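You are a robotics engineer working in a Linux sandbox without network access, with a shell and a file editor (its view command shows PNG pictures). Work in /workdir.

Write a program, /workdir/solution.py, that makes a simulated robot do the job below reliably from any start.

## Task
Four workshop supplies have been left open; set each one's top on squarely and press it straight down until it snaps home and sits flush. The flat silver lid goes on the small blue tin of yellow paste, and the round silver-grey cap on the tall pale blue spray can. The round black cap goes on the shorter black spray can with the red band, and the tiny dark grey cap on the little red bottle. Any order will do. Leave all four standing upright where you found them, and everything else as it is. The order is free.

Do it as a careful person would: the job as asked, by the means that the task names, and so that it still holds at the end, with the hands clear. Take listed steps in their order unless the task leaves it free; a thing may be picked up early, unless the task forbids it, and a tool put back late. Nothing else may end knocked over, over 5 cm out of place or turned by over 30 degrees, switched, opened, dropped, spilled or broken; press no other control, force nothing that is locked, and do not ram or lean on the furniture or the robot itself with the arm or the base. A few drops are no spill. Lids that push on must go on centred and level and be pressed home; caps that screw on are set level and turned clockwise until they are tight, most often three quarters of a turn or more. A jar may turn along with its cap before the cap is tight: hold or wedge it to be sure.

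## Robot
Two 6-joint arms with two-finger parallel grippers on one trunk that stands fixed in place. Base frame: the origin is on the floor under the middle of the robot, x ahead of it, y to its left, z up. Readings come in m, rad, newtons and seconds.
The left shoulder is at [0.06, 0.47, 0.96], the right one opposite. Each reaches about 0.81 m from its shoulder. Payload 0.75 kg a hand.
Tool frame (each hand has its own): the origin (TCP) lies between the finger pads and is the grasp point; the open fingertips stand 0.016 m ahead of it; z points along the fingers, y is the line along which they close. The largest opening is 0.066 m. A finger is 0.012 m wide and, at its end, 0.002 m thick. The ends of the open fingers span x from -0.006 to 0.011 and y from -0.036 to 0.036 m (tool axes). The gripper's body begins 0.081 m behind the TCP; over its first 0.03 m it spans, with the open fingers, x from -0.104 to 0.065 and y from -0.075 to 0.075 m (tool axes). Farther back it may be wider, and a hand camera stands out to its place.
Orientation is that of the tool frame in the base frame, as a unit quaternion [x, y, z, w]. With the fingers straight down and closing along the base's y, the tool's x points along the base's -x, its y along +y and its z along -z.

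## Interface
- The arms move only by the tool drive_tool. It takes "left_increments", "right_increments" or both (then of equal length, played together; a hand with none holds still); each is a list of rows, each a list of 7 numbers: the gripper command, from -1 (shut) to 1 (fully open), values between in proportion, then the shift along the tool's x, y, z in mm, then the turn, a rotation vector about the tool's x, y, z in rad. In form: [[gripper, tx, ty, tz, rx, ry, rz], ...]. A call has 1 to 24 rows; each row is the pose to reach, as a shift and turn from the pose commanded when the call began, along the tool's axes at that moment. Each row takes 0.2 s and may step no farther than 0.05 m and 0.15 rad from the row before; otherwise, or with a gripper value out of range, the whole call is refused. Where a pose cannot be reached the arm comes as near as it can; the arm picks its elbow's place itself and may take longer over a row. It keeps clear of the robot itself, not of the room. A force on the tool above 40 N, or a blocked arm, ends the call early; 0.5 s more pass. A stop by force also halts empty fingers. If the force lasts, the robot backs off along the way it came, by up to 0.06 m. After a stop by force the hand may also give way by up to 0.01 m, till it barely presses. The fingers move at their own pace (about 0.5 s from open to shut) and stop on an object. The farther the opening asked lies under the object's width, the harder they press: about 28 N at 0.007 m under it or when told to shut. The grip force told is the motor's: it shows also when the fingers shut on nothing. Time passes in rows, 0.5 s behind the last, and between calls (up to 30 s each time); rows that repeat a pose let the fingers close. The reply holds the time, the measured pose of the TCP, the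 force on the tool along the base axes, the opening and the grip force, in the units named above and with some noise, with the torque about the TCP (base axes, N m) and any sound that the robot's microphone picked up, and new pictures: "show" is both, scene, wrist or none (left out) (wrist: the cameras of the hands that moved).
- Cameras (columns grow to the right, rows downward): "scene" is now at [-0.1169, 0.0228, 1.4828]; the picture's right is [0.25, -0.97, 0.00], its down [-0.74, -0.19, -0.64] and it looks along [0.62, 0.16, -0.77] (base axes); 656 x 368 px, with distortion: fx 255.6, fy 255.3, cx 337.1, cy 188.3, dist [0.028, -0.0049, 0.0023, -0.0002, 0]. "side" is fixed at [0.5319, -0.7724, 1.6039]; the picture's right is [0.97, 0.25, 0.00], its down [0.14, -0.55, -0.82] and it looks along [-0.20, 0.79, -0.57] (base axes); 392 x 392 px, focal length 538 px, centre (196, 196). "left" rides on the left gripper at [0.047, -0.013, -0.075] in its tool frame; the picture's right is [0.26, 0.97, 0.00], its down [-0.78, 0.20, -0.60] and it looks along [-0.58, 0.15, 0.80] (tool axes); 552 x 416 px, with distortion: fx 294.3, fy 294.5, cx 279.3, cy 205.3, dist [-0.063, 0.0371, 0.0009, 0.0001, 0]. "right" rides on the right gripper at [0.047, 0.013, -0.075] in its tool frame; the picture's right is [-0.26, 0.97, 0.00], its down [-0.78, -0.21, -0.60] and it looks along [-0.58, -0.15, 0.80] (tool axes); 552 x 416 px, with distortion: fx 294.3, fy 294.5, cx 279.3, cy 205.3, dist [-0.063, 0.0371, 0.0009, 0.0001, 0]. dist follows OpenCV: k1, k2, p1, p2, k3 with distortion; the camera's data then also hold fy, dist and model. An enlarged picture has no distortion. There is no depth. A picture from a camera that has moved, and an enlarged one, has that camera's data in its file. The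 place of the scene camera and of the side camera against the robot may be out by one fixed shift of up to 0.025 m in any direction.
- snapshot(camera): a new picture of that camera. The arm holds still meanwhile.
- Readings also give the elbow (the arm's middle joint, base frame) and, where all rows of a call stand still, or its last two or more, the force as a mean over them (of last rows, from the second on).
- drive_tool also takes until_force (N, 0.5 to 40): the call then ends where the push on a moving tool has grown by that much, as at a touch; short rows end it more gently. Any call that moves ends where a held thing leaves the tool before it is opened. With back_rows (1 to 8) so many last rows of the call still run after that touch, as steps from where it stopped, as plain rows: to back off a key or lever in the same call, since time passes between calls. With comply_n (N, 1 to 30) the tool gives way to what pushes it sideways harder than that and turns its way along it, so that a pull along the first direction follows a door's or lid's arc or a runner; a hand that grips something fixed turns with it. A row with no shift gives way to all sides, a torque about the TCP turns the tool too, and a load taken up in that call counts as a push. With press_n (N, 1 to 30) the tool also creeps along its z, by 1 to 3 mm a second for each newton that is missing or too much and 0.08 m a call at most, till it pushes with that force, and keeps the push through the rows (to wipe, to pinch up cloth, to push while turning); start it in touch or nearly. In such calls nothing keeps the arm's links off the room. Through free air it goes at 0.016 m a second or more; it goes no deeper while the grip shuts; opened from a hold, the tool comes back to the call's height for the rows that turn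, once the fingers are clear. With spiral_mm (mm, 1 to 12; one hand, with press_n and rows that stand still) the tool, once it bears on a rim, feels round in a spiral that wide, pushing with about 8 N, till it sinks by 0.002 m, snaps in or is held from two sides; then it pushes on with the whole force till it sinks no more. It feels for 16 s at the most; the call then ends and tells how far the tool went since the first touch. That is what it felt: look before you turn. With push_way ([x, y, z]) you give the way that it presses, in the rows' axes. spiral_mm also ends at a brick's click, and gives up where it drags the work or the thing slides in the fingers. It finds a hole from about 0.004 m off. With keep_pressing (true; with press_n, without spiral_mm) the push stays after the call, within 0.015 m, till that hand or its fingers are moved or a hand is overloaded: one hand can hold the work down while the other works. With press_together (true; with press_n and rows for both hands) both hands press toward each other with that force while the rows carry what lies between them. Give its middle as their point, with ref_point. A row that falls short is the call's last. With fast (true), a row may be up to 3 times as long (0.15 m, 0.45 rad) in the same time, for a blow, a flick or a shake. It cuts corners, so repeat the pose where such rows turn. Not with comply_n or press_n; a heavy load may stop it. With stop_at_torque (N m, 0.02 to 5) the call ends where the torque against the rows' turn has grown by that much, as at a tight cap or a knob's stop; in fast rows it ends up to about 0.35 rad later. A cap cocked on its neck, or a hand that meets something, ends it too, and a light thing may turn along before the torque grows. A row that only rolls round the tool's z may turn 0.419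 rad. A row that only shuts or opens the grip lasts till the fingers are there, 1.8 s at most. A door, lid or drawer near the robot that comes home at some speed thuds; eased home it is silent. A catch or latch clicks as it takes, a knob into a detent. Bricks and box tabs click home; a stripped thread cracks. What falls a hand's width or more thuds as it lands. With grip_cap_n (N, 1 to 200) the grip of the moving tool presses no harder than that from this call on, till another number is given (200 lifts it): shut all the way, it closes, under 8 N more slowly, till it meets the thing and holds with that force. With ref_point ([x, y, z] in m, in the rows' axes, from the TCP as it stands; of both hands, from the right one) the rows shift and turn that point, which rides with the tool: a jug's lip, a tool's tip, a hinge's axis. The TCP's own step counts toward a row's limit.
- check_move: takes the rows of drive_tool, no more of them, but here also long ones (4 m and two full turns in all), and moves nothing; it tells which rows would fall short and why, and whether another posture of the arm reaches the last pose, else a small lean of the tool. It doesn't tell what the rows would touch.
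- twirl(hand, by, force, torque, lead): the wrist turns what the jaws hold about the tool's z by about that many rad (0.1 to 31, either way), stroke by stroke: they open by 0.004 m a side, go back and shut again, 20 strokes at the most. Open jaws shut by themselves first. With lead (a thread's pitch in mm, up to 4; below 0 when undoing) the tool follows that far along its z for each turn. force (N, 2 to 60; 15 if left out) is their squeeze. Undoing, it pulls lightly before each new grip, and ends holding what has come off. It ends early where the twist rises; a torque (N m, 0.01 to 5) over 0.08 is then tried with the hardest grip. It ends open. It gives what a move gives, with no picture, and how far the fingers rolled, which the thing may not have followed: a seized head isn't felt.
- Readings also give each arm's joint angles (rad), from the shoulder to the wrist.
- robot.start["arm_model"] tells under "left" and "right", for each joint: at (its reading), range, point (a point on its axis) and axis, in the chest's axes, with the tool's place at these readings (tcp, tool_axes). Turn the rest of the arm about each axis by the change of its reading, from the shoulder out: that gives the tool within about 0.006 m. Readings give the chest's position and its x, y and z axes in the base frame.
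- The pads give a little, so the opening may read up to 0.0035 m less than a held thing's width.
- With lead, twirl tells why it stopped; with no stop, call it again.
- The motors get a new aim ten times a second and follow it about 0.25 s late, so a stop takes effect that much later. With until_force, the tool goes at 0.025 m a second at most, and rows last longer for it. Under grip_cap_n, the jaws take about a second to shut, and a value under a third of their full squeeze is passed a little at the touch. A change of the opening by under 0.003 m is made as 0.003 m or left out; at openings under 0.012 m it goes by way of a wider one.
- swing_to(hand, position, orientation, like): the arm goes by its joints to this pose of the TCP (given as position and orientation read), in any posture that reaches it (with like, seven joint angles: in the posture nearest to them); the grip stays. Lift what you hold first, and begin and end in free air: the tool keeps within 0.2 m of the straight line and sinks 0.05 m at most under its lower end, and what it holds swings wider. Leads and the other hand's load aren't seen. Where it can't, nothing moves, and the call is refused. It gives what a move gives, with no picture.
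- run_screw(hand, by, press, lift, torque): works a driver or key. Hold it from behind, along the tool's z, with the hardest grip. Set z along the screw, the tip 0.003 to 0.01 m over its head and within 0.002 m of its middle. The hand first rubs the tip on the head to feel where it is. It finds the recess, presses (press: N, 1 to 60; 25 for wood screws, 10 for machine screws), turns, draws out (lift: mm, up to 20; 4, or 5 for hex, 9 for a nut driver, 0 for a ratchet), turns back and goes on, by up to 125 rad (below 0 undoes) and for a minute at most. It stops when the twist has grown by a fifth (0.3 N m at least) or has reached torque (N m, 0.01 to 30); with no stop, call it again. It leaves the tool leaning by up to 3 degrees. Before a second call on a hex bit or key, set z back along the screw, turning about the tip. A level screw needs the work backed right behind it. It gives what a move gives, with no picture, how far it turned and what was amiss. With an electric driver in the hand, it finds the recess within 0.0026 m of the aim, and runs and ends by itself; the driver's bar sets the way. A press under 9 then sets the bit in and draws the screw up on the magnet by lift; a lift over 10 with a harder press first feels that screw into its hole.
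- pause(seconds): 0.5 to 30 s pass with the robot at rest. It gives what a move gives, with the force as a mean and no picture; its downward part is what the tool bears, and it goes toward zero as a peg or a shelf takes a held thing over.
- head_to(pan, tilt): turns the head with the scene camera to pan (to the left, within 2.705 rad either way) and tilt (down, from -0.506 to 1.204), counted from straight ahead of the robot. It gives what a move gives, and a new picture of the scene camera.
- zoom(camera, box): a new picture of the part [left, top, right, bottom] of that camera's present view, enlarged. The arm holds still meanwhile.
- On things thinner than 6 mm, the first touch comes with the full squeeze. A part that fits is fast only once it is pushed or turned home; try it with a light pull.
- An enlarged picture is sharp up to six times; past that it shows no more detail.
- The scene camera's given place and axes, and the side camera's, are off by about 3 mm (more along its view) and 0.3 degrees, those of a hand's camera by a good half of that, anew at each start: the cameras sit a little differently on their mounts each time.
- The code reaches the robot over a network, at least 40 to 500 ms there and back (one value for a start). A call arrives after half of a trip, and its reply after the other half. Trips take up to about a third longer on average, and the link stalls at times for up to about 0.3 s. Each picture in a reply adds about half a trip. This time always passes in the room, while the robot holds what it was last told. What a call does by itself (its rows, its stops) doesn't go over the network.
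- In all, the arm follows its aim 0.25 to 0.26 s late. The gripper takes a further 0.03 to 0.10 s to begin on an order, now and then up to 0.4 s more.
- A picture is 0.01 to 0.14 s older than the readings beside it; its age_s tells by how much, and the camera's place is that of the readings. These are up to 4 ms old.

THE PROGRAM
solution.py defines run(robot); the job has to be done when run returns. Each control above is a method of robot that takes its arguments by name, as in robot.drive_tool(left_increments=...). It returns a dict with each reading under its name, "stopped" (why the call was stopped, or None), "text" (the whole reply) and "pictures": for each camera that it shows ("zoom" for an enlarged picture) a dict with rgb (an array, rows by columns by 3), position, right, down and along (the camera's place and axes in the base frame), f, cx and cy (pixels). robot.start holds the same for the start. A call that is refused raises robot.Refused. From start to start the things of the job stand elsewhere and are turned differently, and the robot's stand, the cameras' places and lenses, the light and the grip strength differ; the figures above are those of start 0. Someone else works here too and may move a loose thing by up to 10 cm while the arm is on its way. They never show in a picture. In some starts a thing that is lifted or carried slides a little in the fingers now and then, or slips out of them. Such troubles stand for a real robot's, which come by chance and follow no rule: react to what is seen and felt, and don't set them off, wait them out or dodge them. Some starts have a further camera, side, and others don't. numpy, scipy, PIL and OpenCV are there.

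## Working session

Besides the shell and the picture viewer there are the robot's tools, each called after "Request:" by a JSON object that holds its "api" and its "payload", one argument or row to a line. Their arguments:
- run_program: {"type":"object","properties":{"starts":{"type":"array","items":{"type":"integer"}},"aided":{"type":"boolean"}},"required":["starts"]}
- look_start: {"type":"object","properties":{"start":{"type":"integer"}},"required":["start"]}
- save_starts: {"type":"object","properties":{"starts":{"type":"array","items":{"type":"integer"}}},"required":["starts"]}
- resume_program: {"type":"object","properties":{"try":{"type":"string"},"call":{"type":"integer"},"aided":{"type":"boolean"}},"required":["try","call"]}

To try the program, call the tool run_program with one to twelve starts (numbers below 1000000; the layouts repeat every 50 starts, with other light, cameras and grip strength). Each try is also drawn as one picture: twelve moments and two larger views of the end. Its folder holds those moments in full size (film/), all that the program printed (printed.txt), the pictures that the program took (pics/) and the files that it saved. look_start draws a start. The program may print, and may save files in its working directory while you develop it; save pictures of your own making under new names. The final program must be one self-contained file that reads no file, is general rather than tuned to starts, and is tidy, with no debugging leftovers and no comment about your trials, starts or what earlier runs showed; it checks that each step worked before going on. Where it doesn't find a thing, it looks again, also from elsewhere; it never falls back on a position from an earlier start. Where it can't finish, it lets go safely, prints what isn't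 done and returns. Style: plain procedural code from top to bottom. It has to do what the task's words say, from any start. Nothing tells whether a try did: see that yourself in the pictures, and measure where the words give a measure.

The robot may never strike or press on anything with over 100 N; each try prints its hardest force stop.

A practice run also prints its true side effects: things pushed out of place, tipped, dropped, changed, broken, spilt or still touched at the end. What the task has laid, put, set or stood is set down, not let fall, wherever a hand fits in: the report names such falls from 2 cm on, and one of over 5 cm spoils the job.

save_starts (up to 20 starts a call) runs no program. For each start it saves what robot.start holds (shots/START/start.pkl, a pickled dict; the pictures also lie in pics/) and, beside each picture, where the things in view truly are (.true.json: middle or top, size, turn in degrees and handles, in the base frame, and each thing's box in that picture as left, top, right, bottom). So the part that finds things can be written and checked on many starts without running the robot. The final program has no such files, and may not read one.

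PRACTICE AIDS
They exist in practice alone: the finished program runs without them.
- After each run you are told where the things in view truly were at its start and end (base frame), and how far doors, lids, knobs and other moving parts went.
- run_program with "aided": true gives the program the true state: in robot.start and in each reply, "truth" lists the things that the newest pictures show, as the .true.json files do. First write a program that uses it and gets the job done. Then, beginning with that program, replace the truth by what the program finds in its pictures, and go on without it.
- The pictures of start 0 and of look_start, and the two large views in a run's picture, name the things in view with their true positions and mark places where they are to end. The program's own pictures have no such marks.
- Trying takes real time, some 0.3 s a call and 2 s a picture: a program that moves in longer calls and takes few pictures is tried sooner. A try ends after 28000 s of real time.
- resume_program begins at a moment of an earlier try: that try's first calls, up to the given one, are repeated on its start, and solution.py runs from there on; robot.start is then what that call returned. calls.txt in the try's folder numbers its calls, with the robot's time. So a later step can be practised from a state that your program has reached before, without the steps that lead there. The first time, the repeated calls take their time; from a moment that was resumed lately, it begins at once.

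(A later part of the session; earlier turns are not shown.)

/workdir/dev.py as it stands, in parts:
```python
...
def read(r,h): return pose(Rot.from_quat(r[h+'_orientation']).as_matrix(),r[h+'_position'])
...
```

View /workdir/v/a.png

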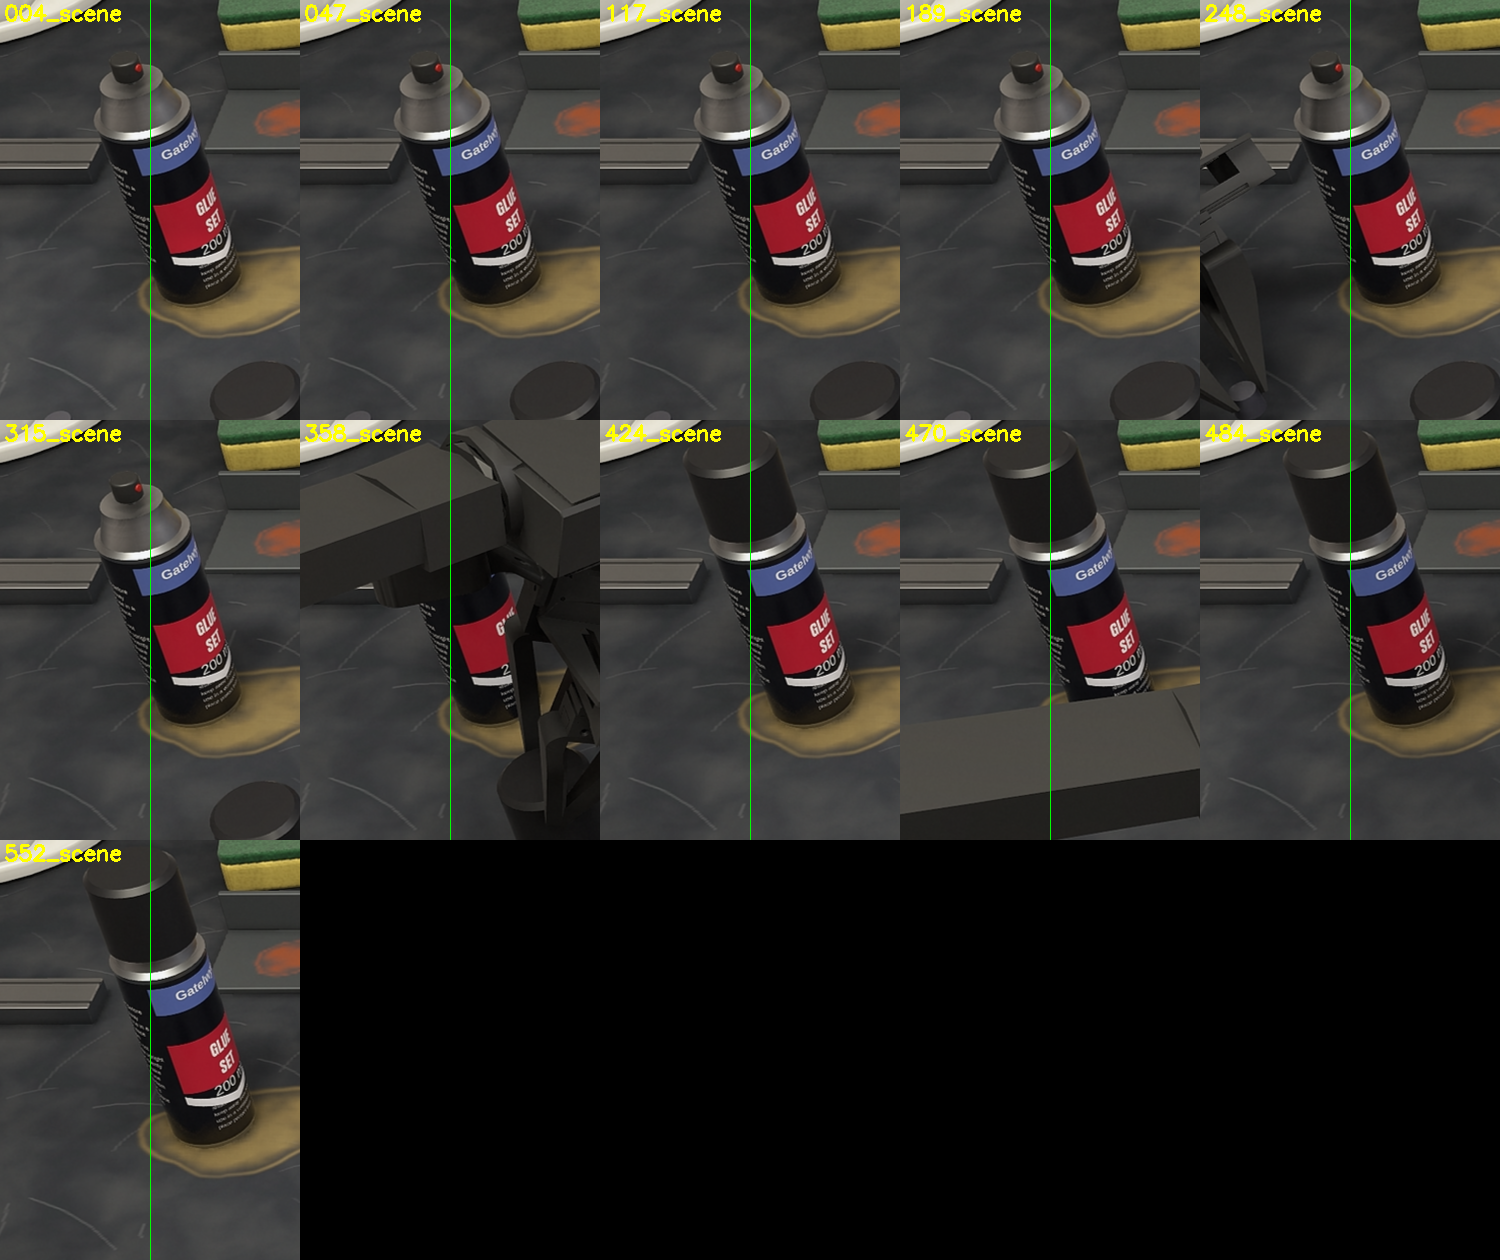

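```bash
cd /workdir && python - <<'EOF'
import cv2,numpy as np,glob
d='runs/038_start31/pics/'
ims=[]
for n in (370,382,393,401):
    for f in ('%d_left.png'%n,'%d_zoom.png'%(n+1)):
        im=cv2.imread(d+f); im=np.zeros((416,552,3),np.uint8) if im is None else cv2.resize(im,(552,416))
        im=(255*(im/255.)**.65).astype(np.uint8); cv2.putText(im,f,(4,20),0,.7,(0,255,255),2); ims.append(cv2.resize(im,None,fx=.75,fy=.75,interpolation=cv2.INTER_AREA))
cv2.imwrite('v/a.png',np.vstack([np.hstack(ims[0::2]),np.hstack(ims[1::2])]))
EOF
sed -n 325,390p runs/038_start31/calls.txt | cut -c1-110 | paste - - | column -t | head -40
```

```text
[ WARN:0@0.157] global loadsave.cpp:275 findDecoder imread_('runs/038_start31/pics/402_zoom.png'): can't open/read file: check file path/integrity
bash: column: command not found
```

View /workdir/v/a.png

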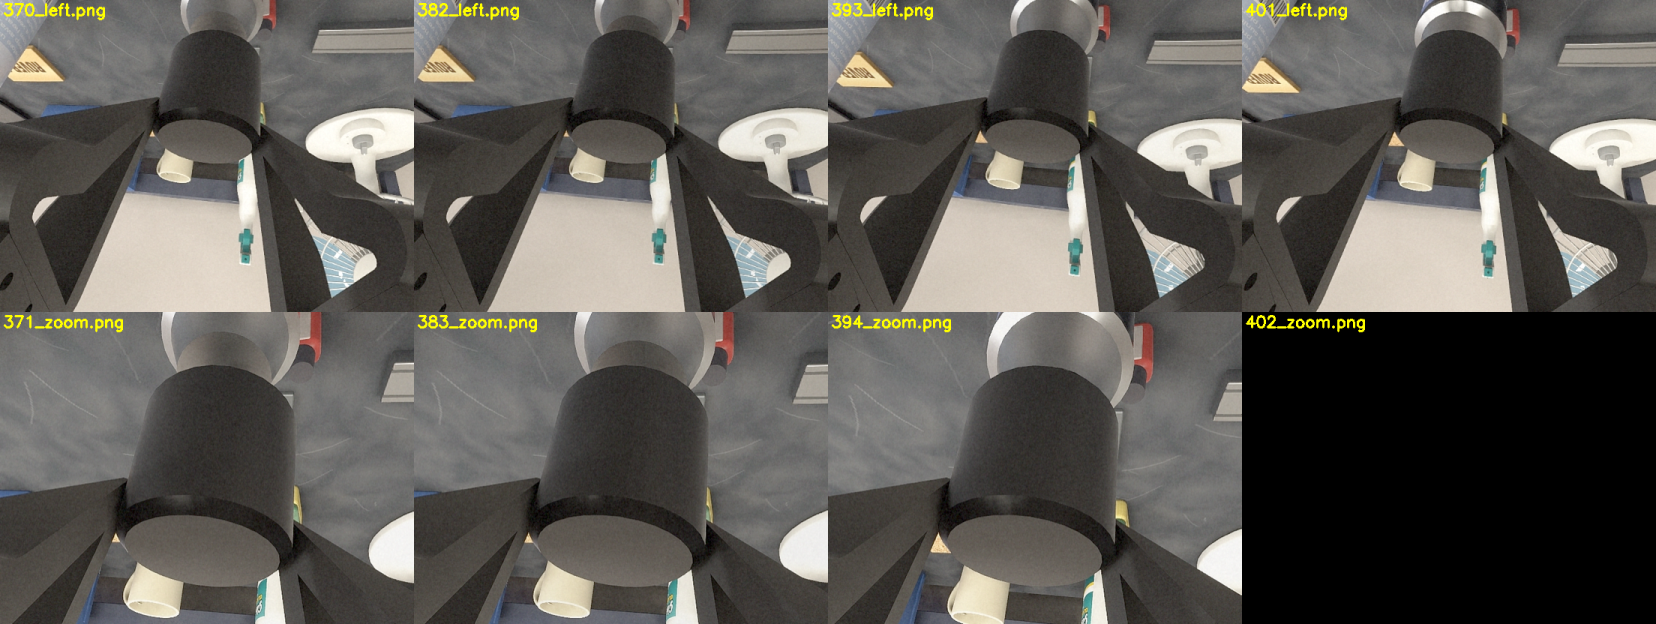

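Request:
{"api": "run_program", "payload": {
  "starts": [40,41,42,43,44,45,46,47,48,49]
}}

```text
start 40: the program ran to its end; ended at 616 s after 465 calls; force stops 0; side effects: none; picture: runs/039_start40/film.png
truly, at the start (base frame, m): flux tin middle [0.526, -0.327, 0.908], turned 75.0 degrees; zinc spray can middle [0.67, -0.121, 0.988], turned 121.0 degrees; glue activator can middle [0.57, 0.045, 0.972], turned 82.0 degrees; threadlock bottle middle [0.559, 0.198, 0.925], turned 120.0 degrees; zinc spray can cap middle [0.45, -0.125, 0.919], turned -90.0 degrees; threadlock cap middle [0.45, 0.105, 0.907], turned -90.0 degrees; glue activator can button middle [0.57, 0.045, 1.053], slid to -0.0 (shut 0.0, open 0.003); glue activator can cap middle [0.45, -0.005, 0.919], turned -90.0 degrees; flux tin lid middle [0.45, -0.245, 0.902], turned -90.0 degrees; zinc spray can button middle [0.67, -0.121, 1.086], slid to -0.0 (shut 0.0, open 0.003)
truly, at the end (base frame, m): flux tin middle [0.527, -0.328, 0.908], turned 75.0 degrees; zinc spray can middle [0.67, -0.121, 0.988], turned 120.0 degrees; glue activator can middle [0.571, 0.045, 0.972], turned 82.0 degrees; threadlock bottle middle [0.557, 0.198, 0.925], turned 119.0 degrees; flux tin lid middle [0.527, -0.328, 0.92], turned -105.0 degrees
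truly, parts that move: glue activator can button slides from 0 (shut) to 3 (open) mm: -0 at the start, -0 to -0 on the way, -0 at the end; zinc spray can button slides from 0 (shut) to 3 (open) mm: -0 at the start, -0 to -0 on the way, -0 at the end; desk fan vanes turns from 0 (shut) to 180 (open) degrees: 0 at the start, 0 to 0 on the way, 0 at the end; kitchen scale tare button slides from 0 (shut) to 2 (open) mm: -0 at the start, -0 to -0 on the way, -0 at the end; top side bench drawer slides from 0 (shut) to 420 (open) mm: -0 at the start, -0 to -0 on the way, -0 at the end; middle side bench drawer slides from 0 (shut) to 420 (open) mm: 0 at the start, 0 to 0 on the way, 0 at the end; desk fan speed dial turns from 0 (shut) to 120 (open) degrees: 0 at the start, 0 to 0 on the way, 0 at the end; spray bottle trigger turns from 0 (shut) to 20 (open) degrees: -0 at the start, -0 to -0 on the way, -0 at the end
The lid is fast on the tin.
The tiny cap is fast on the bottle.
The black cap is fast on the black can.
The silver cap is fast on the blue can.

start 41: the program ran to its end; ended at 626 s after 461 calls; force stops 0; side effects: none; picture: runs/039_start41/film.png
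truly, at the start (base frame, m): flux tin middle [0.503, -0.103, 0.908], turned -32.0 degrees; zinc spray can middle [0.523, 0.027, 0.988], turned -25.0 degrees; glue activator can middle [0.582, 0.158, 0.972], turned -134.0 degrees; threadlock bottle middle [0.608, 0.276, 0.925], turned -21.0 degrees; threadlock cap middle [0.44, 0.24, 0.907], turned -90.0 degrees; glue activator can cap middle [0.44, 0.13, 0.919], turned -90.0 degrees; zinc spray can button middle [0.523, 0.027, 1.086], slid to -0.0 (shut 0.0, open 0.003); glue activator can button middle [0.582, 0.158, 1.053], slid to -0.0 (shut 0.0, open 0.003); zinc spray can cap middle [0.44, 0.01, 0.919], turned -90.0 degrees; aluminium block middle [0.66, -0.39, 0.915], turned -90.0 degrees
truly, at the end (base frame, m): flux tin middle [0.504, -0.103, 0.908], turned -33.0 degrees; zinc spray can middle [0.523, 0.027, 0.988], turned -25.0 degrees; glue activator can middle [0.583, 0.157, 0.972], turned -134.0 degrees; threadlock bottle middle [0.607, 0.276, 0.925], turned -17.0 degrees
truly, parts that move: zinc spray can button slides from 0 (shut) to 3 (open) mm: -0 at the start, -0 to -0 on the way, -0 at the end; glue activator can button slides from 0 (shut) to 3 (open) mm: -0 at the start, -0 to -0 on the way, -0 at the end; desk fan vanes turns from 0 (shut) to 180 (open) degrees: 0 at the start, 0 to 0 on the way, 0 at the end; desk fan speed dial turns from 0 (shut) to 120 (open) degrees: 0 at the start, 0 to 0 on the way, 0 at the end; kitchen scale tare button slides from 0 (shut) to 2 (open) mm: -0 at the start, -0 to -0 on the way, -0 at the end; top side bench drawer slides from 0 (shut) to 420 (open) mm: -0 at the start, -0 to -0 on the way, -0 at the end
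The lid is fast on the tin.
The tiny cap is fast on the bottle.
The black cap is fast on the black can.
The silver cap is fast on the blue can.

start 42: the program ran to its end; ended at 609 s after 460 calls; force stops 0; side effects: none; picture: runs/039_start42/film.png
truly, at the start (base frame, m): flux tin middle [0.468, -0.27, 0.908], turned 0.0 degrees; zinc spray can middle [0.549, 0.079, 0.988], turned -156.0 degrees; glue activator can middle [0.568, -0.032, 0.972], turned 110.0 degrees; threadlock bottle middle [0.423, 0.343, 0.925], turned -70.0 degrees; threadlock cap middle [0.4, 0.197, 0.907], turned -90.0 degrees; zinc spray can button middle [0.549, 0.079, 1.086], slid to -0.0 (shut 0.0, open 0.003); glue activator can cap middle [0.4, 0.087, 0.919], turned -90.0 degrees; zinc spray can cap middle [0.4, -0.033, 0.919], turned -90.0 degrees; glue activator can button middle [0.568, -0.032, 1.053], slid to -0.0 (shut 0.0, open 0.003); flux tin lid middle [0.4, -0.153, 0.902], turned -90.0 degrees; aluminium block middle [0.66, -0.54, 0.915], turned -90.0 degrees
truly, at the end (base frame, m): flux tin middle [0.467, -0.27, 0.908], turned 0.0 degrees; zinc spray can middle [0.549, 0.079, 0.988], turned -157.0 degrees; glue activator can middle [0.568, -0.032, 0.972], turned 110.0 degrees; threadlock bottle middle [0.423, 0.343, 0.925], turned -70.0 degrees; threadlock cap middle [0.423, 0.343, 0.947], turned 140.0 degrees; flux tin lid middle [0.467, -0.27, 0.92], turned 180.0 degrees
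truly, parts that move: zinc spray can button slides from 0 (shut) to 3 (open) mm: -0 at the start, -0 to -0 on the way, -0 at the end; glue activator can button slides from 0 (shut) to 3 (open) mm: -0 at the start, -0 to -0 on the way, -0 at the end; desk fan vanes turns from 0 (shut) to 180 (open) degrees: 0 at the start, 0 to 0 on the way, 0 at the end; desk fan speed dial turns from 0 (shut) to 120 (open) degrees: 0 at the start, 0 to 0 on the way, 0 at the end; kitchen scale tare button slides from 0 (shut) to 2 (open) mm: -0 at the start, -0 to -0 on the way, -0 at the end; top side bench drawer slides from 0 (shut) to 420 (open) mm: -0 at the start, -0 to -0 on the way, -0 at the end; middle side bench drawer slides from 0 (shut) to 420 (open) mm: 0 at the start, 0 to 0 on the way, 0 at the end; spray bottle trigger turns from 0 (shut) to 20 (open) degrees: -0 at the start, -0 to -0 on the way, -0 at the end
The lid is fast on the tin.
The tiny cap is fast on the bottle.
The black cap is fast on the black can.
The silver cap is fast on the blue can.

start 43: the program ran to its end; ended at 598 s after 443 calls; force stops 0; side effects: none; picture: runs/039_start43/film.png
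truly, at the start (base frame, m): flux tin middle [0.622, -0.209, 0.908], turned -148.0 degrees; zinc spray can middle [0.551, 0.053, 0.988], turned 107.0 degrees; glue activator can middle [0.596, 0.181, 0.972], turned -12.0 degrees; threadlock bottle middle [0.554, 0.281, 0.925], turned 37.0 degrees; zinc spray can button middle [0.551, 0.053, 1.086], slid to -0.0 (shut 0.0, open 0.003); glue activator can cap middle [0.45, 0.119, 0.919], turned -90.0 degrees; threadlock cap middle [0.45, 0.229, 0.907], turned -90.0 degrees; glue activator can button middle [0.596, 0.181, 1.053], slid to -0.0 (shut 0.0, open 0.003); zinc spray can cap middle [0.45, -0.001, 0.919], turned -90.0 degrees
truly, at the end (base frame, m): flux tin middle [0.621, -0.209, 0.908], turned -148.0 degrees; zinc spray can middle [0.551, 0.053, 0.988], turned 106.0 degrees; glue activator can middle [0.602, 0.19, 0.972], turned -12.0 degrees; threadlock bottle middle [0.554, 0.281, 0.925], turned 38.0 degrees; threadlock cap middle [0.554, 0.281, 0.947], turned -77.0 degrees; glue activator can cap middle [0.602, 0.19, 1.058], turned -153.0 degrees
truly, parts that move: zinc spray can button slides from 0 (shut) to 3 (open) mm: -0 at the start, -0 to -0 on the way, -0 at the end; glue activator can button slides from 0 (shut) to 3 (open) mm: -0 at the start, -0 to -0 on the way, -0 at the end; desk fan vanes turns from 0 (shut) to 180 (open) degrees: 0 at the start, 0 to 0 on the way, 0 at the end; desk fan speed dial turns from 0 (shut) to 120 (open) degrees: 0 at the start, 0 to 0 on the way, 0 at the end; kitchen scale tare button slides from 0 (shut) to 2 (open) mm: -0 at the start, -0 to -0 on the way, -0 at the end; top side bench drawer slides from 0 (shut) to 420 (open) mm: -0 at the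 start, -0 to -0 on the way, -0 at the end; middle side bench drawer slides from 0 (shut) to 420 (open) mm: 0 at the start, 0 to 0 on the way, 0 at the end; spray bottle trigger turns from 0 (shut) to 20 (open) degrees: -0 at the start, -0 to -0 on the way, -0 at the end
Trouble: the right arm was stopped: stopped in row 2 (right hand): the held thing left the tool; the commanded pose is now the measured one
The lid is fast on the tin.
The tiny cap is fast on the bottle.
The black cap is fast on the black can.
The silver cap is fast on the blue can.

start 44: the program ran to its end; ended at 709 s after 494 calls; force stops 0; side effects: none; picture: runs/039_start44/film.png
truly, at the start (base frame, m): flux tin middle [0.573, -0.138, 0.908], turned -76.0 degrees; zinc spray can middle [0.513, 0.084, 0.988], turned 133.0 degrees; glue activator can middle [0.509, 0.18, 0.972], turned -95.0 degrees; threadlock bottle middle [0.378, 0.258, 0.925], turned -104.0 degrees; glue activator can button middle [0.509, 0.18, 1.053], slid to -0.0 (shut 0.0, open 0.003); zinc spray can button middle [0.513, 0.084, 1.086], slid to -0.0 (shut 0.0, open 0.003); glue activator can cap middle [0.4, 0.1, 0.919], turned -90.0 degrees; threadlock cap middle [0.4, 0.21, 0.907], turned -90.0 degrees; zinc spray can cap middle [0.4, -0.02, 0.919], turned -90.0 degrees; flux tin lid middle [0.4, -0.14, 0.902], turned -90.0 degrees; aluminium block middle [0.66, -0.54, 0.915], turned -90.0 degrees
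truly, at the end (base frame, m): flux tin middle [0.573, -0.137, 0.908], turned -76.0 degrees; zinc spray can middle [0.513, 0.084, 0.988], turned 133.0 degrees; glue activator can middle [0.509, 0.18, 0.972], turned -95.0 degrees; threadlock bottle middle [0.379, 0.257, 0.925], turned -103.0 degrees; threadlock cap middle [0.379, 0.257, 0.947], turned -71.0 degrees; glue activator can cap middle [0.509, 0.18, 1.058], turned -75.0 degrees; glue activator can button middle [0.509, 0.18, 1.053], slid to -0.0 (shut 0.0, open 0.003)
truly, parts that move: glue activator can button slides from 0 (shut) to 3 (open) mm: -0 at the start, -0 to -0 on the way, -0 at the end; zinc spray can button slides from 0 (shut) to 3 (open) mm: -0 at the start, -0 to -0 on the way, -0 at the end; desk fan vanes turns from 0 (shut) to 180 (open) degrees: 0 at the start, 0 to 0 on the way, 0 at the end; desk fan speed dial turns from 0 (shut) to 120 (open) degrees: 0 at the start, 0 to 0 on the way, 0 at the end; kitchen scale tare button slides from 0 (shut) to 2 (open) mm: -0 at the start, -0 to -0 on the way, -0 at the end; top side bench drawer slides from 0 (shut) to 420 (open) mm: -0 at the start, -0 to -0 on the way, -0 at the end; middle side bench drawer slides from 0 (shut) to 420 (open) mm: 0 at the start, 0 to 0 on the way, 0 at the end
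The lid is fast on the tin.
The tiny cap is fast on the bottle.
The black cap is fast on the black can.
The silver cap is fast on the blue can.

start 45: the program ran to its end; ended at 717 s after 437 calls; force stops 0; side effects: none; picture: runs/039_start45/film.png
truly, at the start (base frame, m): flux tin middle [0.426, -0.248, 0.908], turned 144.0 degrees; zinc spray can middle [0.587, -0.026, 0.988], turned 46.0 degrees; glue activator can middle [0.595, 0.121, 0.972], turned -80.0 degrees; threadlock bottle middle [0.529, 0.122, 0.925], turned 30.0 degrees; glue activator can cap middle [0.4, 0.098, 0.919], turned -90.0 degrees; zinc spray can cap middle [0.4, -0.022, 0.919], turned -90.0 degrees; flux tin lid middle [0.4, -0.142, 0.902], turned -90.0 degrees; threadlock cap middle [0.4, 0.208, 0.907], turned -90.0 degrees; zinc spray can button middle [0.587, -0.026, 1.086], slid to -0.0 (shut 0.0, open 0.003); glue activator can button middle [0.595, 0.121, 1.053], slid to -0.0 (shut 0.0, open 0.003)
truly, at the end (base frame, m): flux tin middle [0.427, -0.248, 0.908], turned 143.0 degrees; zinc spray can middle [0.587, -0.026, 0.988], turned 46.0 degrees; glue activator can middle [0.595, 0.121, 0.972], turned -80.0 degrees; threadlock bottle middle [0.529, 0.121, 0.925], turned 30.0 degrees; flux tin lid middle [0.427, -0.248, 0.92], turned -36.0 degrees
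truly, parts that move: zinc spray can button slides from 0 (shut) to 3 (open) mm: -0 at the start, -0 to -0 on the way, -0 at the end; glue activator can button slides from 0 (shut) to 3 (open) mm: -0 at the start, -0 to -0 on the way, -0 at the end; desk fan vanes turns from 0 (shut) to 180 (open) degrees: 0 at the start, 0 to 0 on the way, 0 at the end; desk fan speed dial turns from 0 (shut) to 120 (open) degrees: 0 at the start, 0 to 0 on the way, 0 at the end; kitchen scale tare button slides from 0 (shut) to 2 (open) mm: -0 at the start, -0 to -0 on the way, -0 at the end; top side bench drawer slides from 0 (shut) to 420 (open) mm: -0 at the start, -0 to -0 on the way, -0 at the end; middle side bench drawer slides from 0 (shut) to 420 (open) mm: 0 at the start, 0 to 0 on the way, 0 at the end; spray bottle trigger turns from 0 (shut) to 20 (open) degrees: -0 at the start, -0 to -0 on the way, -0 at the end
The lid is fast on the tin.
The tiny cap is fast on the bottle.
The black cap is fast on the black can.
The silver cap is fast on the blue can.

start 46: the program ran to its end; ended at 556 s after 436 calls; force stops 0; side effects: none; picture: runs/039_start46/film.png
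truly, at the start (base frame, m): flux tin middle [0.54, -0.157, 0.908], turned 86.0 degrees; zinc spray can middle [0.565, 0.013, 0.988], turned -165.0 degrees; glue activator can middle [0.556, 0.215, 0.972], turned -128.0 degrees; threadlock bottle middle [0.42, 0.414, 0.925], turned 159.0 degrees; glue activator can button middle [0.556, 0.215, 1.053], slid to -0.0 (shut 0.0, open 0.003); threadlock cap middle [0.4, 0.277, 0.907], turned -90.0 degrees; glue activator can cap middle [0.4, 0.167, 0.919], turned -90.0 degrees; zinc spray can cap middle [0.4, 0.047, 0.919], turned -90.0 degrees; zinc spray can button middle [0.565, 0.013, 1.086], slid to -0.0 (shut 0.0, open 0.003); aluminium block middle [0.66, -0.44, 0.915], turned -90.0 degrees
truly, at the end (base frame, m): flux tin middle [0.54, -0.157, 0.908], turned 86.0 degrees; zinc spray can middle [0.565, 0.013, 0.988], turned -165.0 degrees; glue activator can middle [0.555, 0.215, 0.972], turned -128.0 degrees; threadlock bottle middle [0.42, 0.414, 0.925], turned 159.0 degrees; threadlock cap middle [0.42, 0.414, 0.947], turned -71.0 degrees; glue activator can cap middle [0.555, 0.215, 1.058], turned -76.0 degrees; glue activator can button middle [0.555, 0.215, 1.053], slid to -0.0 (shut 0.0, open 0.003)
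truly, parts that move: glue activator can button slides from 0 (shut) to 3 (open) mm: -0 at the start, -0 to -0 on the way, -0 at the end; zinc spray can button slides from 0 (shut) to 3 (open) mm: -0 at the start, -0 to -0 on the way, -0 at the end; desk fan vanes turns from 0 (shut) to 180 (open) degrees: 0 at the start, 0 to 0 on the way, 0 at the end; desk fan speed dial turns from 0 (shut) to 120 (open) degrees: 0 at the start, 0 to 0 on the way, 0 at the end; kitchen scale tare button slides from 0 (shut) to 2 (open) mm: -0 at the start, -0 to -0 on the way, -0 at the end; top side bench drawer slides from 0 (shut) to 420 (open) mm: -0 at the start, -0 to -0 on the way, -0 at the end; middle side bench drawer slides from 0 (shut) to 420 (open) mm: 0 at the start, 0 to 0 on the way, 0 at the end; spray bottle trigger turns from 0 (shut) to 20 (open) degrees: -0 at the start, -0 to -0 on the way, -0 at the end
The lid is fast on the tin.
The tiny cap is fast on the bottle.
The black cap is fast on the black can.
The silver cap is fast on the blue can.

start 47: the program ran to its end; ended at 1227 s after 853 calls; force stops 8, the hardest at 40 N; side effects: none; picture: runs/039_start47/film.png
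truly, at the start (base frame, m): flux tin middle [0.489, -0.225, 0.908], turned -44.0 degrees; zinc spray can middle [0.604, -0.025, 0.988], turned 91.0 degrees; glue activator can middle [0.58, 0.078, 0.972], turned -125.0 degrees; threadlock bottle middle [0.557, 0.244, 0.925], turned 130.0 degrees; glue activator can cap middle [0.419, 0.03, 0.919], turned -90.0 degrees; threadlock cap middle [0.419, 0.14, 0.907], turned -90.0 degrees; glue activator can button middle [0.58, 0.078, 1.053], slid to -0.0 (shut 0.0, open 0.003); zinc spray can cap middle [0.419, -0.09, 0.919], turned -90.0 degrees; zinc spray can button middle [0.604, -0.025, 1.086], slid to -0.0 (shut 0.0, open 0.003); flux tin lid middle [0.419, -0.21, 0.902], turned -90.0 degrees
truly, at the end (base frame, m): flux tin middle [0.489, -0.225, 0.908], turned -45.0 degrees; zinc spray can middle [0.605, -0.024, 0.988], turned 91.0 degrees; glue activator can middle [0.581, 0.078, 0.972], turned -126.0 degrees; threadlock bottle middle [0.558, 0.244, 0.925], turned 130.0 degrees; flux tin lid middle [0.489, -0.225, 0.92], turned -44.0 degrees; threadlock cap middle [0.558, 0.244, 0.947], turned -178.0 degrees
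truly, parts that move: glue activator can button slides from 0 (shut) to 3 (open) mm: -0 at the start, -0 to -0 on the way, -0 at the end; zinc spray can button slides from 0 (shut) to 3 (open) mm: -0 at the start, -0 to -0 on the way, -0 at the end; desk fan vanes turns from 0 (shut) to 180 (open) degrees: 0 at the start, 0 to 0 on the way, 0 at the end; desk fan speed dial turns from 0 (shut) to 120 (open) degrees: 0 at the start, 0 to 0 on the way, 0 at the end; kitchen scale tare button slides from 0 (shut) to 2 (open) mm: -0 at the start, -0 to -0 on the way, -0 at the end; top side bench drawer slides from 0 (shut) to 420 (open) mm: -0 at the start, -0 to -0 on the way, -0 at the end; middle side bench drawer slides from 0 (shut) to 420 (open) mm: 0 at the start, 0 to 0 on the way, 0 at the end
Trouble: the right arm was stopped: stopped in row 3 (right hand): the force on the tool passed its limit at 40 N (the readings are from after the stop); the commanded pose is now the measured one
Trouble: the right arm was stopped: stopped in row 3 (right hand): the force on the tool passed its limit at 40 N (the readings are from after the stop); the commanded pose is now the measured one
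Trouble: the right arm was stopped: stopped in row 4 (right hand): the force on the tool passed its limit at 40 N (the readings are from after the stop); the commanded pose is now the measured one
Trouble: the right arm was stopped: stopped in row 3 (right hand): the force on the tool passed its limit at 40 N (the readings are from after the stop); the commanded pose is now the measured one
Trouble: the right arm was stopped: stopped in row 3 (right hand): the force on the tool passed its limit at 40 N (the readings are from after the stop); the commanded pose is now the measured one
Trouble: the right arm was stopped: stopped in row 3 (right hand): the force on the tool passed its limit at 40 N (the readings are from after the stop); the commanded pose is now the measured one
Trouble: the right arm was stopped: stopped in row 3 (right hand): the force on the tool passed its limit at 40 N (the readings are from after the stop); the commanded pose is now the measured one
Trouble: the right arm was stopped: stopped in row 3 (right hand): the force on the tool passed its limit at 40 N (the readings are from after the stop); the commanded pose is now the measured one
The lid is fast on the tin.
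The tiny cap is fast on the bottle.
The black cap is fast on the black can.
The silver cap is fast on the blue can.

start 48: the program ran to its end; ended at 707 s after 453 calls; force stops 0; side effects: none; picture: runs/039_start48/film.png
truly, at the start (base frame, m): flux tin middle [0.529, -0.22, 0.908], turned -158.0 degrees; zinc spray can middle [0.545, 0.057, 0.988], turned -87.0 degrees; glue activator can middle [0.547, 0.142, 0.972], turned -33.0 degrees; threadlock bottle middle [0.395, 0.327, 0.925], turned 135.0 degrees; glue activator can cap middle [0.4, 0.154, 0.919], turned -90.0 degrees; glue activator can button middle [0.547, 0.142, 1.053], slid to -0.0 (shut 0.0, open 0.003); threadlock cap middle [0.4, 0.264, 0.907], turned -90.0 degrees; zinc spray can button middle [0.545, 0.057, 1.086], slid to -0.0 (shut 0.0, open 0.003); zinc spray can cap middle [0.4, 0.034, 0.919], turned -90.0 degrees; flux tin lid middle [0.4, -0.086, 0.902], turned -90.0 degrees; aluminium block middle [0.66, -0.54, 0.915], turned -90.0 degrees
truly, at the end (base frame, m): flux tin middle [0.531, -0.221, 0.908], turned -159.0 degrees; zinc spray can middle [0.545, 0.057, 0.988], turned -87.0 degrees; glue activator can middle [0.547, 0.142, 0.972], turned -33.0 degrees; threadlock bottle middle [0.395, 0.326, 0.925], turned 135.0 degrees; threadlock cap middle [0.395, 0.326, 0.947], turned -85.0 degrees; glue activator can cap middle [0.547, 0.142, 1.058], turned 175.0 degrees; glue activator can button middle [0.547, 0.142, 1.053], slid to -0.0 (shut 0.0, open 0.003)
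truly, parts that move: glue activator can button slides from 0 (shut) to 3 (open) mm: -0 at the start, -0 to -0 on the way, -0 at the end; zinc spray can button slides from 0 (shut) to 3 (open) mm: -0 at the start, -0 to -0 on the way, -0 at the end; desk fan vanes turns from 0 (shut) to 180 (open) degrees: 0 at the start, 0 to 0 on the way, 0 at the end; desk fan speed dial turns from 0 (shut) to 120 (open) degrees: 0 at the start, 0 to 0 on the way, 0 at the end; kitchen scale tare button slides from 0 (shut) to 2 (open) mm: -0 at the start, -0 to -0 on the way, -0 at the end; top side bench drawer slides from 0 (shut) to 420 (open) mm: -0 at the start, -0 to -0 on the way, -0 at the end; middle side bench drawer slides from 0 (shut) to 420 (open) mm: 0 at the start, 0 to 0 on the way, 0 at the end; spray bottle trigger turns from 0 (shut) to 20 (open) degrees: -0 at the start, -0 to -0 on the way, -0 at the end
The lid is fast on the tin.
The tiny cap is fast on the bottle.
The black cap is fast on the black can.
The silver cap is fast on the blue can.

start 49: the program ran to its end; ended at 728 s after 490 calls; force stops 0; side effects: none; picture: runs/039_start49/film.png
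truly, at the start (base frame, m): flux tin middle [0.525, -0.369, 0.908], turned 54.0 degrees; zinc spray can middle [0.481, -0.053, 0.988], turned -144.0 degrees; glue activator can middle [0.567, -0.173, 0.972], turned 3.0 degrees; threadlock bottle middle [0.408, 0.167, 0.925], turned -150.0 degrees; zinc spray can button middle [0.481, -0.053, 1.086], slid to -0.0 (shut 0.0, open 0.003); zinc spray can cap middle [0.4, -0.174, 0.919], turned -90.0 degrees; glue activator can button middle [0.567, -0.173, 1.053], slid to -0.0 (shut 0.0, open 0.003); glue activator can cap middle [0.4, -0.054, 0.919], turned -90.0 degrees; flux tin lid middle [0.4, -0.294, 0.902], turned -90.0 degrees; threadlock cap middle [0.4, 0.056, 0.907], turned -90.0 degrees
truly, at the end (base frame, m): flux tin middle [0.525, -0.37, 0.908], turned 55.0 degrees; zinc spray can middle [0.482, -0.053, 0.988], turned -144.0 degrees; glue activator can middle [0.567, -0.173, 0.972], turned 3.0 degrees; threadlock bottle middle [0.408, 0.167, 0.925], turned -150.0 degrees; flux tin lid middle [0.525, -0.37, 0.92], turned -126.0 degrees; threadlock cap middle [0.408, 0.167, 0.947], turned -108.0 degrees; glue activator can cap middle [0.567, -0.173, 1.058], turned -51.0 degrees; glue activator can button middle [0.567, -0.173, 1.053], slid to -0.0 (shut 0.0, open 0.003)
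truly, parts that move: zinc spray can button slides from 0 (shut) to 3 (open) mm: -0 at the start, -0 to -0 on the way, -0 at the end; glue activator can button slides from 0 (shut) to 3 (open) mm: -0 at the start, -0 to -0 on the way, -0 at the end; desk fan vanes turns from 0 (shut) to 180 (open) degrees: 0 at the start, 0 to 0 on the way, 0 at the end; desk fan speed dial turns from 0 (shut) to 120 (open) degrees: 0 at the start, 0 to 0 on the way, 0 at the end; kitchen scale tare button slides from 0 (shut) to 2 (open) mm: -0 at the start, -0 to -0 on the way, -0 at the end; top side bench drawer slides from 0 (shut) to 420 (open) mm: -0 at the start, -0 to -0 on the way, -0 at the end; middle side bench drawer slides from 0 (shut) to 420 (open) mm: 0 at the start, 0 to 0 on the way, 0 at the end
Trouble: the right arm was stopped: stopped in row 13 (right hand): the held thing left the tool; the commanded pose is now the measured one
Trouble: the lid lies off centre
The lid is fast on the tin.
The tiny cap is fast on the bottle.
The black cap is fast on the black can.
The silver cap is fast on the blue can.
```

```bash
cd /workdir && cat endv.py && ls && ls tries 2>/dev/null | tail -5; cmp solution.py final_037.py && echo same
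```

```text
import sys,os
from core import *
B={30:[(.406,-.26),(.4,.158),(.513,.175),(.563,-.129)],31:[(.42,-.106),(.589,.358),(.523,.319),(.532,.122)],32:[(.488,-.095),(.378,.441),(.617,.147),(.542,.018)],
33:[(.513,-.259),(.472,.295),(.537,.061),(.575,-.031)],34:[(.445,-.339),(.446,.189),(.658,-.082),(.544,-.235)],35:[(.499,-.141),(.575,.253),(.483,-.04),(.592,.004)],
36:[(.515,-.333),(.453,.099),(.614,-.157),(.508,-.207)],37:[(.489,-.114),(.569,.397),(.599,.323),(.495,.187)],38:[(.489,-.054),(.563,.263),(.591,.129),(.516,.032)],39:[(.425,-.101),(.49,.284),(.549,.305),(.632,.134)]}
rows=[]
for s in B:
    fs=sorted(glob.glob('runs/038_start%d/pics/*_zoom.png'%s),key=lambda f:int(os.path.basename(f).split('_')[0]))[-8:]
    tiles=[]
    for f in fs:
        j=json.load(open(f[:-3]+'json')); j=j.get('camera',j) if isinstance(j.get('camera'),dict) else j
        tiles.append(dict(j,rgb=cv2.imread(f)))
    p=stitched(tiles); cam=given_camera(p); col=[]
    for (x,y),z in zip(B[s],(.915,.935,1.045,1.078)):
        u,v=project(p,cam,np.array([x,y,z])); h=int(.062*p['f']/norm(cam[:3,3]-(x,y,z)))
        c=cv2.resize(cv2.getRectSubPix(p['rgb'],(2*h,2*h),(float(u),float(v))),(310,310),interpolation=cv2.INTER_CUBIC)
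        c=(255*(c/255.)**.75).astype(np.uint8); cv2.putText(c,str(s),(4,20),0,.7,(0,255,255),2); col.append(c)
    rows.append(np.vstack(col))
cv2.imwrite('v/a.png',np.hstack(rows[:5])); cv2.imwrite('v/b.png',np.hstack(rows[5:]))
__pycache__
cal6.pkl
chk.py
core.py
dev.py
dev_log.py
dev_move.py
dev_off.py
dm.py
e1.py
e2.py
e3.py
e50.py
e51.py
ed.py
endv.py
final_037.py
final_check.py
job6.pkl
loc0.pkl
loc6.pkl
mk.py
mont.py
o.txt
pics
probe1.py
probe2.py
probe3.py
probe4.py
probe5.py
resume_stub.py
rr.py
runs
shapes_dev.py
shots
solution.py
src
src_017
src_020
src_028
src_030
src_035
src_037
start0
t1.py
t10.py
t11.py
t12.py
t13.py
t14.py
t15.py
t16.py
t17.py
t18.py
t19.py
t2.py
t20.py
t21.py
t22.py
t23.py
t24.py
t25.py
t26.py
t27.py
t28.py
t29.py
t3.py
t30.py
t31.py
t32.py
t33.py
t34.py
t35.py
t36.py
t37.py
t38.py
t39.py
t4.py
t40.py
t41.py
t42.py
t43.py
t44.py
t45.py
t46.py
t47.py
t5.py
t50.py
t51.py
t52.py
t53.py
t54.py
t6.py
t60.py
t61.py
t62.py
t63.py
t64.py
t65.py
t66.py
t7.py
t8.py
t9.py
tab.py
truth.py
v
viz.py
same
```

```bash
cd /workdir && python - <<'E'
s=open('endv.py').read()
a=s.index('B={'); b=s.index('rows=[]')
s=s[:a]+"B={40:[(.527,-.328),(.557,.198),(.571,.045),(.67,-.121)], 41:[(.504,-.103),(.607,.276),(.583,.157),(.523,.027)], 42:[(.467,-.27),(.423,.343),(.568,-.032),(.549,.079)], 43:[(.621,-.209),(.554,.281),(.602,.19),(.551,.053)], 44:[(.573,-.137),(.379,.257),(.509,.18),(.513,.084)], 45:[(.427,-.248),(.529,.121),(.595,.121),(.587,-.026)], 46:[(.54,-.157),(.42,.414),(.555,.215),(.565,.013)], 47:[(.489,-.225),(.558,.244),(.581,.078),(.605,-.024)], 48:[(.531,-.221),(.395,.326),(.547,.142),(.545,.057)], 49:[(.525,-.37),(.408,.167),(.567,-.173),(.482,-.053)]}\n"+s[b:].replace('038_','039_')
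open('endv2.py','w').write(s)
E
python endv2.py; ls runs | tail -12; ls runs/039_start47
```

```text
038_start38
038_start39
039_start40
039_start41
039_start42
039_start43
039_start44
039_start45
039_start46
039_start47
039_start48
039_start49
calls.txt
film
film.png
pics
printed.txt
solution.py
```

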